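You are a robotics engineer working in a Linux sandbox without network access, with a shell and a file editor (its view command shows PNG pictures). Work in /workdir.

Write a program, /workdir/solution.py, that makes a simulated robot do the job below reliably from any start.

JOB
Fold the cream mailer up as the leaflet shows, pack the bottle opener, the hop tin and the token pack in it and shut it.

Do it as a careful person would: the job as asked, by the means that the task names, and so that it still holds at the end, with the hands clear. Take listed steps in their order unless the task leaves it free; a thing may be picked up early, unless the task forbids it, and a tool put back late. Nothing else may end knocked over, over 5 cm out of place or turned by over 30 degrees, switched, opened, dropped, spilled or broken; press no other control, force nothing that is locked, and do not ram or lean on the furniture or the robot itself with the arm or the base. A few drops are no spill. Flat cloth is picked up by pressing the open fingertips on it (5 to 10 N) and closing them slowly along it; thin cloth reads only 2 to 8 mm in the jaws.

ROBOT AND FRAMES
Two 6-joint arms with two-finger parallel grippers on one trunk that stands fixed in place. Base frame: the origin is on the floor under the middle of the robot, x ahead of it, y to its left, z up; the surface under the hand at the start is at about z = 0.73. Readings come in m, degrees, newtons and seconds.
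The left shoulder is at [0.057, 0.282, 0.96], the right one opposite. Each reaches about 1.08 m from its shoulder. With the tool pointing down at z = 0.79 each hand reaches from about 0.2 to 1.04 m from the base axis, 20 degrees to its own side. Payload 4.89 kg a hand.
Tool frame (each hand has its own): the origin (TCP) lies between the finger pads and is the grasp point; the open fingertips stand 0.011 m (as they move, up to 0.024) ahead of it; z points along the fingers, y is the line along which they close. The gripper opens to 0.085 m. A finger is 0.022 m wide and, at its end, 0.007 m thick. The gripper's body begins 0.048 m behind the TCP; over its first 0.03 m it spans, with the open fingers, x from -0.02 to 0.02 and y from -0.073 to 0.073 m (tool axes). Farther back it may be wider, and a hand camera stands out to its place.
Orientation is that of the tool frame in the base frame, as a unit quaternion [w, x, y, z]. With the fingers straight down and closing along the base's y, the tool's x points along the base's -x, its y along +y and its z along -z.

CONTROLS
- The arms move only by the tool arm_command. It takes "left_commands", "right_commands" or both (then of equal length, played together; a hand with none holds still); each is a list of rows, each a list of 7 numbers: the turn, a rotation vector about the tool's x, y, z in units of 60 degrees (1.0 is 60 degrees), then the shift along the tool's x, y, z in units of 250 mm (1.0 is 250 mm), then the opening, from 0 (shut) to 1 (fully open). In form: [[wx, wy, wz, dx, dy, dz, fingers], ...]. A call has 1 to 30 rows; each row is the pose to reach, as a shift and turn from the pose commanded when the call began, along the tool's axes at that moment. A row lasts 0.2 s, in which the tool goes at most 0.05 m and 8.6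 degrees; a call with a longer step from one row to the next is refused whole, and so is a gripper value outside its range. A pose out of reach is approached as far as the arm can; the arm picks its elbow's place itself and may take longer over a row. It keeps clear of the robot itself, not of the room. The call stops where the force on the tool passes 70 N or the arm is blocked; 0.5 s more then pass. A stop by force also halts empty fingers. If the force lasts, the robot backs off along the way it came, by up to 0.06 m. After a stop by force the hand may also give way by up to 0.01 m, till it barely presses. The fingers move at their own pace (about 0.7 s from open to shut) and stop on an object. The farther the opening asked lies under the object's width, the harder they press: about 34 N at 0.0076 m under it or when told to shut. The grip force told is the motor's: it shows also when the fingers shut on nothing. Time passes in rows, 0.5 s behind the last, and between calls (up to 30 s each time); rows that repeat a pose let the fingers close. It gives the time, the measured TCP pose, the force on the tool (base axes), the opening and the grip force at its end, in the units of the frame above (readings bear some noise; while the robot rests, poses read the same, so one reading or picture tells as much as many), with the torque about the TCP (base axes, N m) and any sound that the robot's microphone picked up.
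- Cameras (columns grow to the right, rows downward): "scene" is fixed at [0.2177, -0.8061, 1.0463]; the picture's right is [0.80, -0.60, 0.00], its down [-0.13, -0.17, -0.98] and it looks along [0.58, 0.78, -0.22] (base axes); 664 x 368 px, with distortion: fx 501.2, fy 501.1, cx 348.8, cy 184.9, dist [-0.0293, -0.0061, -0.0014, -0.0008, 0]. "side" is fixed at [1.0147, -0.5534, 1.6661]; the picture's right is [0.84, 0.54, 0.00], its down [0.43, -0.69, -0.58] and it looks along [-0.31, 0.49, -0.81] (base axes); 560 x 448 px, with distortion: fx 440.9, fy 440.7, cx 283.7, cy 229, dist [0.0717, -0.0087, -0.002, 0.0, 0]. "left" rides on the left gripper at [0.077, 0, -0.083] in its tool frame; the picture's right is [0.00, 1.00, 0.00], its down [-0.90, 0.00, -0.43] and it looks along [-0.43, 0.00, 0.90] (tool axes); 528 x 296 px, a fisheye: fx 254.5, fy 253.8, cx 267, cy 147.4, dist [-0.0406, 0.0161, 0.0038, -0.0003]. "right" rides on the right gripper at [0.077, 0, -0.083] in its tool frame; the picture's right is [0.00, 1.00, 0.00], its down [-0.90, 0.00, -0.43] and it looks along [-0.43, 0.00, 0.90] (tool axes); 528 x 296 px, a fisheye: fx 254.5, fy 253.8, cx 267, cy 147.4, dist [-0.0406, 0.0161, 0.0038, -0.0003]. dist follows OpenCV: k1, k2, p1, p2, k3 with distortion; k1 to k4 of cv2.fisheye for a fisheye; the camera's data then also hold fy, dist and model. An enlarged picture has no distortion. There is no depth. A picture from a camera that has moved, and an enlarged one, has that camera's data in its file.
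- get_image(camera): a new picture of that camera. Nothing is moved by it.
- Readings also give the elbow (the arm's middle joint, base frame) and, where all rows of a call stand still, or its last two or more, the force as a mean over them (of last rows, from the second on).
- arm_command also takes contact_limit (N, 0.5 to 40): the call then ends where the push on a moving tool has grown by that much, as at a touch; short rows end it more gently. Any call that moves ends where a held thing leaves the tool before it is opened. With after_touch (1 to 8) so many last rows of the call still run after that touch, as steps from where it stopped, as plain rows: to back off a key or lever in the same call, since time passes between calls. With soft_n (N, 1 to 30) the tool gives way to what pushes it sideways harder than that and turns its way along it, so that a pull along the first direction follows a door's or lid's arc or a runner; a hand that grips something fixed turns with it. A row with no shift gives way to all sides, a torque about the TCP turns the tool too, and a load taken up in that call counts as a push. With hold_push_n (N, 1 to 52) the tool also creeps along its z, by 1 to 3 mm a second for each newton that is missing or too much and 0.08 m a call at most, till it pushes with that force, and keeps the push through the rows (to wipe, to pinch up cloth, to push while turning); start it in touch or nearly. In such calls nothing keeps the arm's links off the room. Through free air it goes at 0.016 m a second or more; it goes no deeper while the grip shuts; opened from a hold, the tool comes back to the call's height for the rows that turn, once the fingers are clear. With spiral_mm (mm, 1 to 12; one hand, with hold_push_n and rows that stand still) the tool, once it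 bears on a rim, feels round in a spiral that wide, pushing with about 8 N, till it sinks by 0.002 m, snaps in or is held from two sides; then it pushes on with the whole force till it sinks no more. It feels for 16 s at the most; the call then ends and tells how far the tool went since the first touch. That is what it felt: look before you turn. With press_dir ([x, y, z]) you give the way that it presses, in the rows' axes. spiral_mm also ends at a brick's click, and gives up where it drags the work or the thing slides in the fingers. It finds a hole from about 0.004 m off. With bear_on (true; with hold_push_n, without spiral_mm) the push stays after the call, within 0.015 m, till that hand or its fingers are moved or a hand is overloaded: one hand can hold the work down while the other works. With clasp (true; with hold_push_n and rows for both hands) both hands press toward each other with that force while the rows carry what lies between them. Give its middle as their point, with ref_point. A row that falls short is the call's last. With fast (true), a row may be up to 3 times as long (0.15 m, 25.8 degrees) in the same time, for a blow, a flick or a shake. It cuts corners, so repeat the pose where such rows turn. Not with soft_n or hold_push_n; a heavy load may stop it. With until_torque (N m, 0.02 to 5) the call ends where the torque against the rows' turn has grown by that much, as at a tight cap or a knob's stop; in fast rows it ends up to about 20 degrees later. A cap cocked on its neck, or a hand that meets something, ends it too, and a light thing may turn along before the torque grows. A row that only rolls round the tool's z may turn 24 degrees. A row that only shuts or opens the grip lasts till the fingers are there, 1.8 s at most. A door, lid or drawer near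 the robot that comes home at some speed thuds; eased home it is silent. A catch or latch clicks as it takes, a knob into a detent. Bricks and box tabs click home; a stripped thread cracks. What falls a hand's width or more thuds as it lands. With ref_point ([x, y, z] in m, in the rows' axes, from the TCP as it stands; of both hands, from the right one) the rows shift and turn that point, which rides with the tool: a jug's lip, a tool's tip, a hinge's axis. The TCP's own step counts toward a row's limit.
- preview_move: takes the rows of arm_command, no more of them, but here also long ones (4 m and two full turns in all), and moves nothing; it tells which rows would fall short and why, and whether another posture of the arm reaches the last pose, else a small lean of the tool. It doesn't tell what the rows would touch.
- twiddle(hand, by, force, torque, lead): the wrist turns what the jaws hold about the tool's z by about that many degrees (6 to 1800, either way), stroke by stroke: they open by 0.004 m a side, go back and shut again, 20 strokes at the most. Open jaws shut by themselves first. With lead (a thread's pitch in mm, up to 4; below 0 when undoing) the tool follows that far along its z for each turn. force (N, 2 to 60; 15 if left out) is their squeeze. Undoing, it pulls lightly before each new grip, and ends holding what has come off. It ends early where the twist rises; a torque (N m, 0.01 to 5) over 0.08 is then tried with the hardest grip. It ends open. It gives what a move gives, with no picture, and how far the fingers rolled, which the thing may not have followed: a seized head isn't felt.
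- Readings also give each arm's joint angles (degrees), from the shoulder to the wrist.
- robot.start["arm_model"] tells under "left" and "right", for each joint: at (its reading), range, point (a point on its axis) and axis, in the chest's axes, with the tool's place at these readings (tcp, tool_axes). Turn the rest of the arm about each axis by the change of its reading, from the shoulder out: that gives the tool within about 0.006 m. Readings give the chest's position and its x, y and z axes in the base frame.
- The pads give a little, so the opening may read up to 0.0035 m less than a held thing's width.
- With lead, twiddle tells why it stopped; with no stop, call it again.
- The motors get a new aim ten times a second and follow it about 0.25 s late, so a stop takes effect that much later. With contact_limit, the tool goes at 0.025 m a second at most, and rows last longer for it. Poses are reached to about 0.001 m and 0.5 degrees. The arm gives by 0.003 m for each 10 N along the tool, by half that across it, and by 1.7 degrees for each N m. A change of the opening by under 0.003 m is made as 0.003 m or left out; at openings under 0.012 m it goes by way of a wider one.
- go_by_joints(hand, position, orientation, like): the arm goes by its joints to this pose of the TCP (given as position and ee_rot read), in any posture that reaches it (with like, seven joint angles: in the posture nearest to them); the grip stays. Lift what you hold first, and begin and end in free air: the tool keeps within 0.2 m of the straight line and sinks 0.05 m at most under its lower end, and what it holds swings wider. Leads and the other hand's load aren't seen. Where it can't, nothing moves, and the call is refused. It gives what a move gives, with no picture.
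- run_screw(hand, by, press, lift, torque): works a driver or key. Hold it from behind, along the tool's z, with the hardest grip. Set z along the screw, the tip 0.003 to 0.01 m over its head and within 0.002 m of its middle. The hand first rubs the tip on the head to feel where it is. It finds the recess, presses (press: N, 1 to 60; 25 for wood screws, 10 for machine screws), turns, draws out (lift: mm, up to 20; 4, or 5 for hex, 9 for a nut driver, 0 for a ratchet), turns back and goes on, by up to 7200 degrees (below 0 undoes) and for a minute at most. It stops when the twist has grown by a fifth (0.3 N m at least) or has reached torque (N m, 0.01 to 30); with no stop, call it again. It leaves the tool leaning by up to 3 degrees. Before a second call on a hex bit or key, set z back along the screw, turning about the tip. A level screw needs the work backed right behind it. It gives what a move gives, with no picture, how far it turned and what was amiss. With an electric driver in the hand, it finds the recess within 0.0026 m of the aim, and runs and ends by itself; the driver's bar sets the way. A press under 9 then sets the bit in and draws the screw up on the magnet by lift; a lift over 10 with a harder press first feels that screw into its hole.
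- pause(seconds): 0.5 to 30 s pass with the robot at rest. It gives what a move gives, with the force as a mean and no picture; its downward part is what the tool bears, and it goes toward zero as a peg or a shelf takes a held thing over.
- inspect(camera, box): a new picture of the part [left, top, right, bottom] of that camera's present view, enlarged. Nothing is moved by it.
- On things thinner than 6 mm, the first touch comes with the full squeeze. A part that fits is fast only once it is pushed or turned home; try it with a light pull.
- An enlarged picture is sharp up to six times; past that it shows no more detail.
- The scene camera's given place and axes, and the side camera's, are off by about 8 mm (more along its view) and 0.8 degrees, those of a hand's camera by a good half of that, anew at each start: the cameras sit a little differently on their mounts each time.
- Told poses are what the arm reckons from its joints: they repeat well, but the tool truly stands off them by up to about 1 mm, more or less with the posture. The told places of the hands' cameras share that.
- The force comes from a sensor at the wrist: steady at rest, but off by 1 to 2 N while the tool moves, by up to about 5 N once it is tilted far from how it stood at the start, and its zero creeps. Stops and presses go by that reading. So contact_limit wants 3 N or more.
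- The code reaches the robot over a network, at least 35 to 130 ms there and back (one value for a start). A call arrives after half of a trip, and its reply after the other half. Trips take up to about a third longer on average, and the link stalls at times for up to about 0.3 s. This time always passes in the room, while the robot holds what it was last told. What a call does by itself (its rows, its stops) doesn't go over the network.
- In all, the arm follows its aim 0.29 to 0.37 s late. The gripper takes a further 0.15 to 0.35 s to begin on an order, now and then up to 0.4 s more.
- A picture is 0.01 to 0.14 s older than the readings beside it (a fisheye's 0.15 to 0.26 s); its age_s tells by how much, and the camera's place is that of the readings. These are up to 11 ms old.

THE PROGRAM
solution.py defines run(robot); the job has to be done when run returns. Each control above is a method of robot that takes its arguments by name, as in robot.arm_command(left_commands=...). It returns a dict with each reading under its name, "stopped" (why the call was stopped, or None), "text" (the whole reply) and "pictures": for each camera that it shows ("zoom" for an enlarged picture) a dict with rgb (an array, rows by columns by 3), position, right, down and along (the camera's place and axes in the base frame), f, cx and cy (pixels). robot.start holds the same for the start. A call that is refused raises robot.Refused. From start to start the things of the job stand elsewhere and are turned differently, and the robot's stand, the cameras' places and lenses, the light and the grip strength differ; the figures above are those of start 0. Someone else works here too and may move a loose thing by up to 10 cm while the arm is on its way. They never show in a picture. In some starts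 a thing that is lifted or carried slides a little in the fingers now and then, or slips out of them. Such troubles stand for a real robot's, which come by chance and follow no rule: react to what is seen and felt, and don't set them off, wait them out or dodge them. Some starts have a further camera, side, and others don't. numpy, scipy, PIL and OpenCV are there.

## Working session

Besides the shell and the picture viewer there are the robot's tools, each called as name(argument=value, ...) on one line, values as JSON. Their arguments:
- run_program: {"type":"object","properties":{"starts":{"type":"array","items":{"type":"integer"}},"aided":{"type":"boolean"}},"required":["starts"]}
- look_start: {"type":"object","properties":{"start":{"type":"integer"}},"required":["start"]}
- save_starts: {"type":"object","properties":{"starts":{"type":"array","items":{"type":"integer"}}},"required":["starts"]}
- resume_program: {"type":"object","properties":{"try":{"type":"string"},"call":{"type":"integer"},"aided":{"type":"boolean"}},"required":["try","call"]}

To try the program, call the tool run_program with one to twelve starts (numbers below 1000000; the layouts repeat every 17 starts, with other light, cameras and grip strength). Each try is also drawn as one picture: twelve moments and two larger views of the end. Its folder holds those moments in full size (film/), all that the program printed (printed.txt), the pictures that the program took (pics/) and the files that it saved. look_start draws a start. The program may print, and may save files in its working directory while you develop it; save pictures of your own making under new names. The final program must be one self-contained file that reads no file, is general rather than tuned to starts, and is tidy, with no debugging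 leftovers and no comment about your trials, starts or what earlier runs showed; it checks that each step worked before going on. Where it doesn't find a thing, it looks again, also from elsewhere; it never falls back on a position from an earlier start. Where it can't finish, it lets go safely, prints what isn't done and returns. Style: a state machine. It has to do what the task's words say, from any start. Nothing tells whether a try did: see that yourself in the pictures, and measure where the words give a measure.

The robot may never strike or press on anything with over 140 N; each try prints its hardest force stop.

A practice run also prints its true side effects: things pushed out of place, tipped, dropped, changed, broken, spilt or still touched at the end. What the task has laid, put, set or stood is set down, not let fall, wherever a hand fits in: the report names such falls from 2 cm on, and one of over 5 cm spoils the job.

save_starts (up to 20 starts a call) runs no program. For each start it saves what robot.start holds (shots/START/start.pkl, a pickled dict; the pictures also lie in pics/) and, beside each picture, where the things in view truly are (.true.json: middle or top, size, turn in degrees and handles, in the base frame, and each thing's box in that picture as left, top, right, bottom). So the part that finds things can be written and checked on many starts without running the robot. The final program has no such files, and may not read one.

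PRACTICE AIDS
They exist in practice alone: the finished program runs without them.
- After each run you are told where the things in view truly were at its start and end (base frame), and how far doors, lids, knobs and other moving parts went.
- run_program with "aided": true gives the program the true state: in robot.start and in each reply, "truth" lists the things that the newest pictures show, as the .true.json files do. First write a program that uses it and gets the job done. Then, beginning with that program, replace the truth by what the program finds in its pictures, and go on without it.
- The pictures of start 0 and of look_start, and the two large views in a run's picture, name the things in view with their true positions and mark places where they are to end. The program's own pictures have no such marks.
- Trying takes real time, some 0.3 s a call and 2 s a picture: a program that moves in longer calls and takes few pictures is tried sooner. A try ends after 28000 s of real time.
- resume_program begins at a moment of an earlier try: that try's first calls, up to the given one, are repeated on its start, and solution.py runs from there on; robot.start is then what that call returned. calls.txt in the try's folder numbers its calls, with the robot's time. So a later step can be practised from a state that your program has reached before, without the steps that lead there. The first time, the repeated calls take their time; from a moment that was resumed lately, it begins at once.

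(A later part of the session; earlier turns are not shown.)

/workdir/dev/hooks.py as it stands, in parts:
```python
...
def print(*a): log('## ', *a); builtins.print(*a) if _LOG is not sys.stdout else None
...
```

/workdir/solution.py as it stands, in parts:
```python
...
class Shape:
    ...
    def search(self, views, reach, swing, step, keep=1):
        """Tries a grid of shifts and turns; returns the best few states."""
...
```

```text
truly, parts that move: cream mailer right inner wall turns from 90 (shut) to 0 (open) degrees: 0 at the start, 0 to 107.7 on the way, 93.7 at the end; cream mailer right wall top turns from 90 (shut) to 0 (open) degrees: 0 at the start, 0 to 99.6 on the way, 85.7 at the end; cream mailer right outer wall turns from 90 (shut) to 0 (open) degrees: 0 at the start, 0 to 90.4 on the way, 89.6 at the end; cream mailer right front ear turns from 90 (shut) to 0 (open) degrees: -0 at the start, -12.5 to 145.1 on the way, 89.5 at the end; cream mailer left front ear turns from 90 (shut) to 0 (open) degrees: -0 at the start, -12.5 to 143.8 on the way, 89.5 at the end; cream mailer right back ear turns from 90 (shut) to 0 (open) degrees: 0 at the start, -44 to 143.9 on the way, 89.5 at the end; cream mailer left inner wall turns from 90 (shut) to 0 (open) degrees: 0 at the start, 0 to 104.8 on the way, 93.9 at the end; cream mailer left wall top turns from 90 (shut) to 0 (open) degrees: 0 at the start, -0.6 to 97.6 on the way, 85.4 at the end
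pack ['hop tin']: the jaws missed it
The mailer is folded, packed and shut.

start 543: the program ran to its end; ended at 573 s after 286 calls; force stops 0; side effects: none; picture: runs/087_start543/film.png
truly, at the start (base frame, m): cream mailer middle [0.673, 0.059, 0.731], turned -61.0 degrees; bottle opener middle [0.698, 0.429, 0.739], turned -13.0 degrees; cream mailer inside top [0.677, 0.061, 0.733], turned -61.0 degrees; hop tin middle [0.848, 0.42, 0.739], turned -122.0 degrees; token pack middle [0.704, -0.313, 0.739], turned 86.0 degrees; cream mailer right front ear middle [0.654, -0.097, 0.731], turned to -0.0 degrees (shut 90.0, open 0.0); cream mailer front wall middle [0.592, 0.014, 0.731], turned to 0.0 degrees (shut 90.0, open 0.0); cream mailer right outer wall middle [0.738, -0.059, 0.731], turned to 0.0 degrees (shut 90.0, open 0.0); cream mailer left inner wall middle [0.575, 0.238, 0.731], turned to 0.0 degrees (shut 90.0, open 0.0); cream mailer right wall top middle [0.755, -0.09, 0.731], turned to 0.0 degrees (shut 90.0, open 0.0); cream mailer left front ear middle [0.532, 0.127, 0.731], turned to -0.0 degrees (shut 90.0, open 0.0); cream mailer left wall top middle [0.592, 0.208, 0.731], turned to 0.0 degrees (shut 90.0, open 0.0); cream mailer right inner wall middle [0.771, -0.12, 0.731], turned to 0.0 degrees (shut 90.0, open 0.0); cream mailer left outer wall middle [0.608, 0.177, 0.731], turned to 0.0 degrees (shut 90.0, open 0.0); cream mailer left back ear middle [0.692, 0.215, 0.731], turned to 0.0 degrees (shut 90.0, open 0.0); cream mailer right back ear middle [0.815, -0.009, 0.731], turned to 0.0 degrees (shut 90.0, open 0.0)
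truly, at the end (base frame, m): cream mailer middle [0.62, -0.011, 0.731], turned -89.0 degrees; bottle opener middle [0.657, -0.008, 0.742], turned -90.0 degrees; cream mailer inside top [0.624, -0.011, 0.733], turned -89.0 degrees; hop tin middle [0.602, 0.049, 0.742], turned -116.0 degrees; token pack middle [0.601, -0.036, 0.742], turned 91.0 degrees; cream mailer right wall top middle [0.621, -0.111, 0.795], turned to 88.8 degrees (shut 90.0, open 0.0); cream mailer left wall top middle [0.618, 0.089, 0.795], turned to 86.0 degrees (shut 90.0, open 0.0); cream mailer right front ear middle [0.586, -0.111, 0.762], turned to 89.5 degrees (shut 90.0, open 0.0); cream mailer left front ear middle [0.584, 0.089, 0.762], turned to 89.5 degrees (shut 90.0, open 0.0); cream mailer right lid wing middle [0.621, -0.102, 0.769], turned to 91.7 degrees (shut 90.0, open 0.0); cream mailer left lid wing middle [0.619, 0.08, 0.769], turned to 91.9 degrees (shut 90.0, open 0.0); cream mailer right outer wall middle [0.621, -0.114, 0.763], turned to 89.6 degrees (shut 90.0, open 0.0); cream mailer left outer wall middle [0.618, 0.093, 0.763], turned to 89.6 degrees (shut 90.0, open 0.0); cream mailer right inner wall middle [0.621, -0.107, 0.764], turned to 90.6 degrees (shut 90.0, open 0.0); cream mailer left inner wall middle [0.618, 0.086, 0.764], turned to 93.3 degrees (shut 90.0, open 0.0); cream mailer left back ear middle [0.652, 0.09, 0.761], turned to 89.6 degrees (shut 90.0, open 0.0)
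truly, parts that move: cream mailer right front ear turns from 90 (shut) to 0 (open) degrees: -0 at the start, -12.7 to 144 on the way, 89.5 at the end; cream mailer front wall turns from 90 (shut) to 0 (open) degrees: 0 at the start, 0 to 141 on the way, 89.2 at the end; cream mailer right outer wall turns from 90 (shut) to 0 (open) degrees: 0 at the start, 0 to 90.4 on the way, 89.6 at the end; cream mailer left inner wall turns from 90 (shut) to 0 (open) degrees: 0 at the start, 0 to 109.1 on the way, 93.3 at the end; cream mailer right wall top turns from 90 (shut) to 0 (open) degrees: 0 at the start, 0 to 99.6 on the way, 88.8 at the end; cream mailer left front ear turns from 90 (shut) to 0 (open) degrees: -0 at the start, -12.7 to 143.7 on the way, 89.5 at the end; cream mailer left wall top turns from 90 (shut) to 0 (open) degrees: 0 at the start, -0.7 to 99.3 on the way, 86 at the end; cream mailer right inner wall turns from 90 (shut) to 0 (open) degrees: 0 at the start, 0 to 105.6 on the way, 90.6 at the end
The mailer is folded, packed and shut.
```

View /workdir/runs/087_start535/film.png

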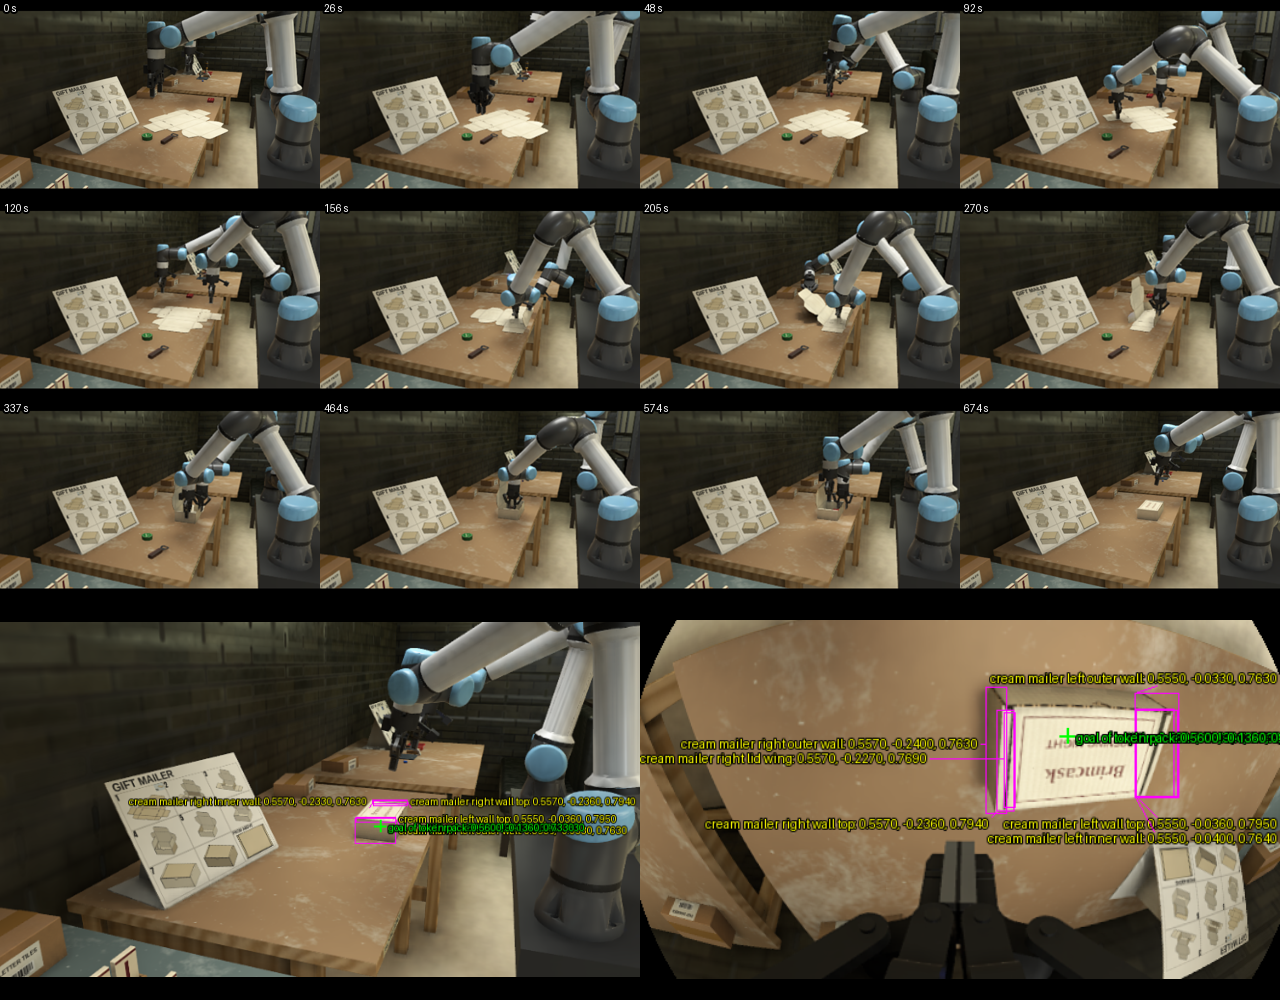

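```bash
cd /workdir
cmp solution.py final_086.py && cmp solution.py runs/087_start543/solution.py && echo same
grep -n "open(\|pickle\|truth\|import \|sleep\|\.start\b" solution.py
echo ---; grep -n "#" solution.py | grep -v -- "-----"
echo ---; grep -n "print(" solution.py
python3 - <<'E'
import ast,re
s=open('/workdir/solution.py').read(); t=ast.parse(s)
names=[n.name for n in ast.walk(t) if isinstance(n,(ast.FunctionDef,ast.ClassDef))]+[x.id for n in t.body if isinstance(n,ast.Assign) for g in n.targets for x in ast.walk(g) if isinstance(x,ast.Name)]
print('unused:',[n for n in names if not n.startswith('__') and len(re.findall(r'\b'+n+r'\b',s))<2])
print([d for n in ast.walk(t) if isinstance(n,(ast.FunctionDef,ast.ClassDef,ast.Module)) for d in [ast.get_docstring(n)] if d and re.search(r'trial|earlier|\bruns?\b|\bstarts?\b|debug',d)])
E
cat runs/08[67]_start*/printed.txt | sort | uniq -c
```

```text
same
7:import re
8:from collections import Counter
10:import cv2
11:import numpy as np
12:from scipy.spatial.transform import Rotation
608:        self.robot, self.reading = robot, robot.start
---
27:# Geometry
220:# Pictures
596:# The robot
701:# Room on the table
821:# Poses and paths, in the mailer's frame
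952:# The job
---
985:                    print('The mailer is folded, packed and shut.')
993:                print(f'{state.__name__} {arguments}: {setback}')
997:        print('Not done:', ', '.join(self.left_to_do()))
1101:                print('look:', setback)
1156:            print('retreat:', setback)
unused: []
["Folds the cream mailer, packs the opener, the tin and the token pack in it and shuts it.\n\nLengths are in mm and angles in degrees. In the mailer's own frame X runs from the middle of its\nbottom toward the lid, Y to the left and Z up from the table. A hand or side is +1 (left) or -1\n(right). A pose is (TCP position, rotation matrix, opening).", 'Closely spaced frames from start to goal; with a pivot, the blank turns there about its middle.']
     24 The mailer is folded, packed and shut.
      1 clear_away ['bottle opener']: stopped in row 4 (left hand): the held thing left the tool; the commanded pose is now the measured one
      1 clear_away ['bottle opener']: stopped in row 5 (left hand): the held thing left the tool; the commanded pose is now the measured one
      1 clear_away ['bottle opener']: the jaws missed it
      1 pack ['bottle opener']: stopped in row 1 (left hand): the held thing left the tool; the commanded pose is now the measured one
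      2 pack ['hop tin']: the jaws missed it
```

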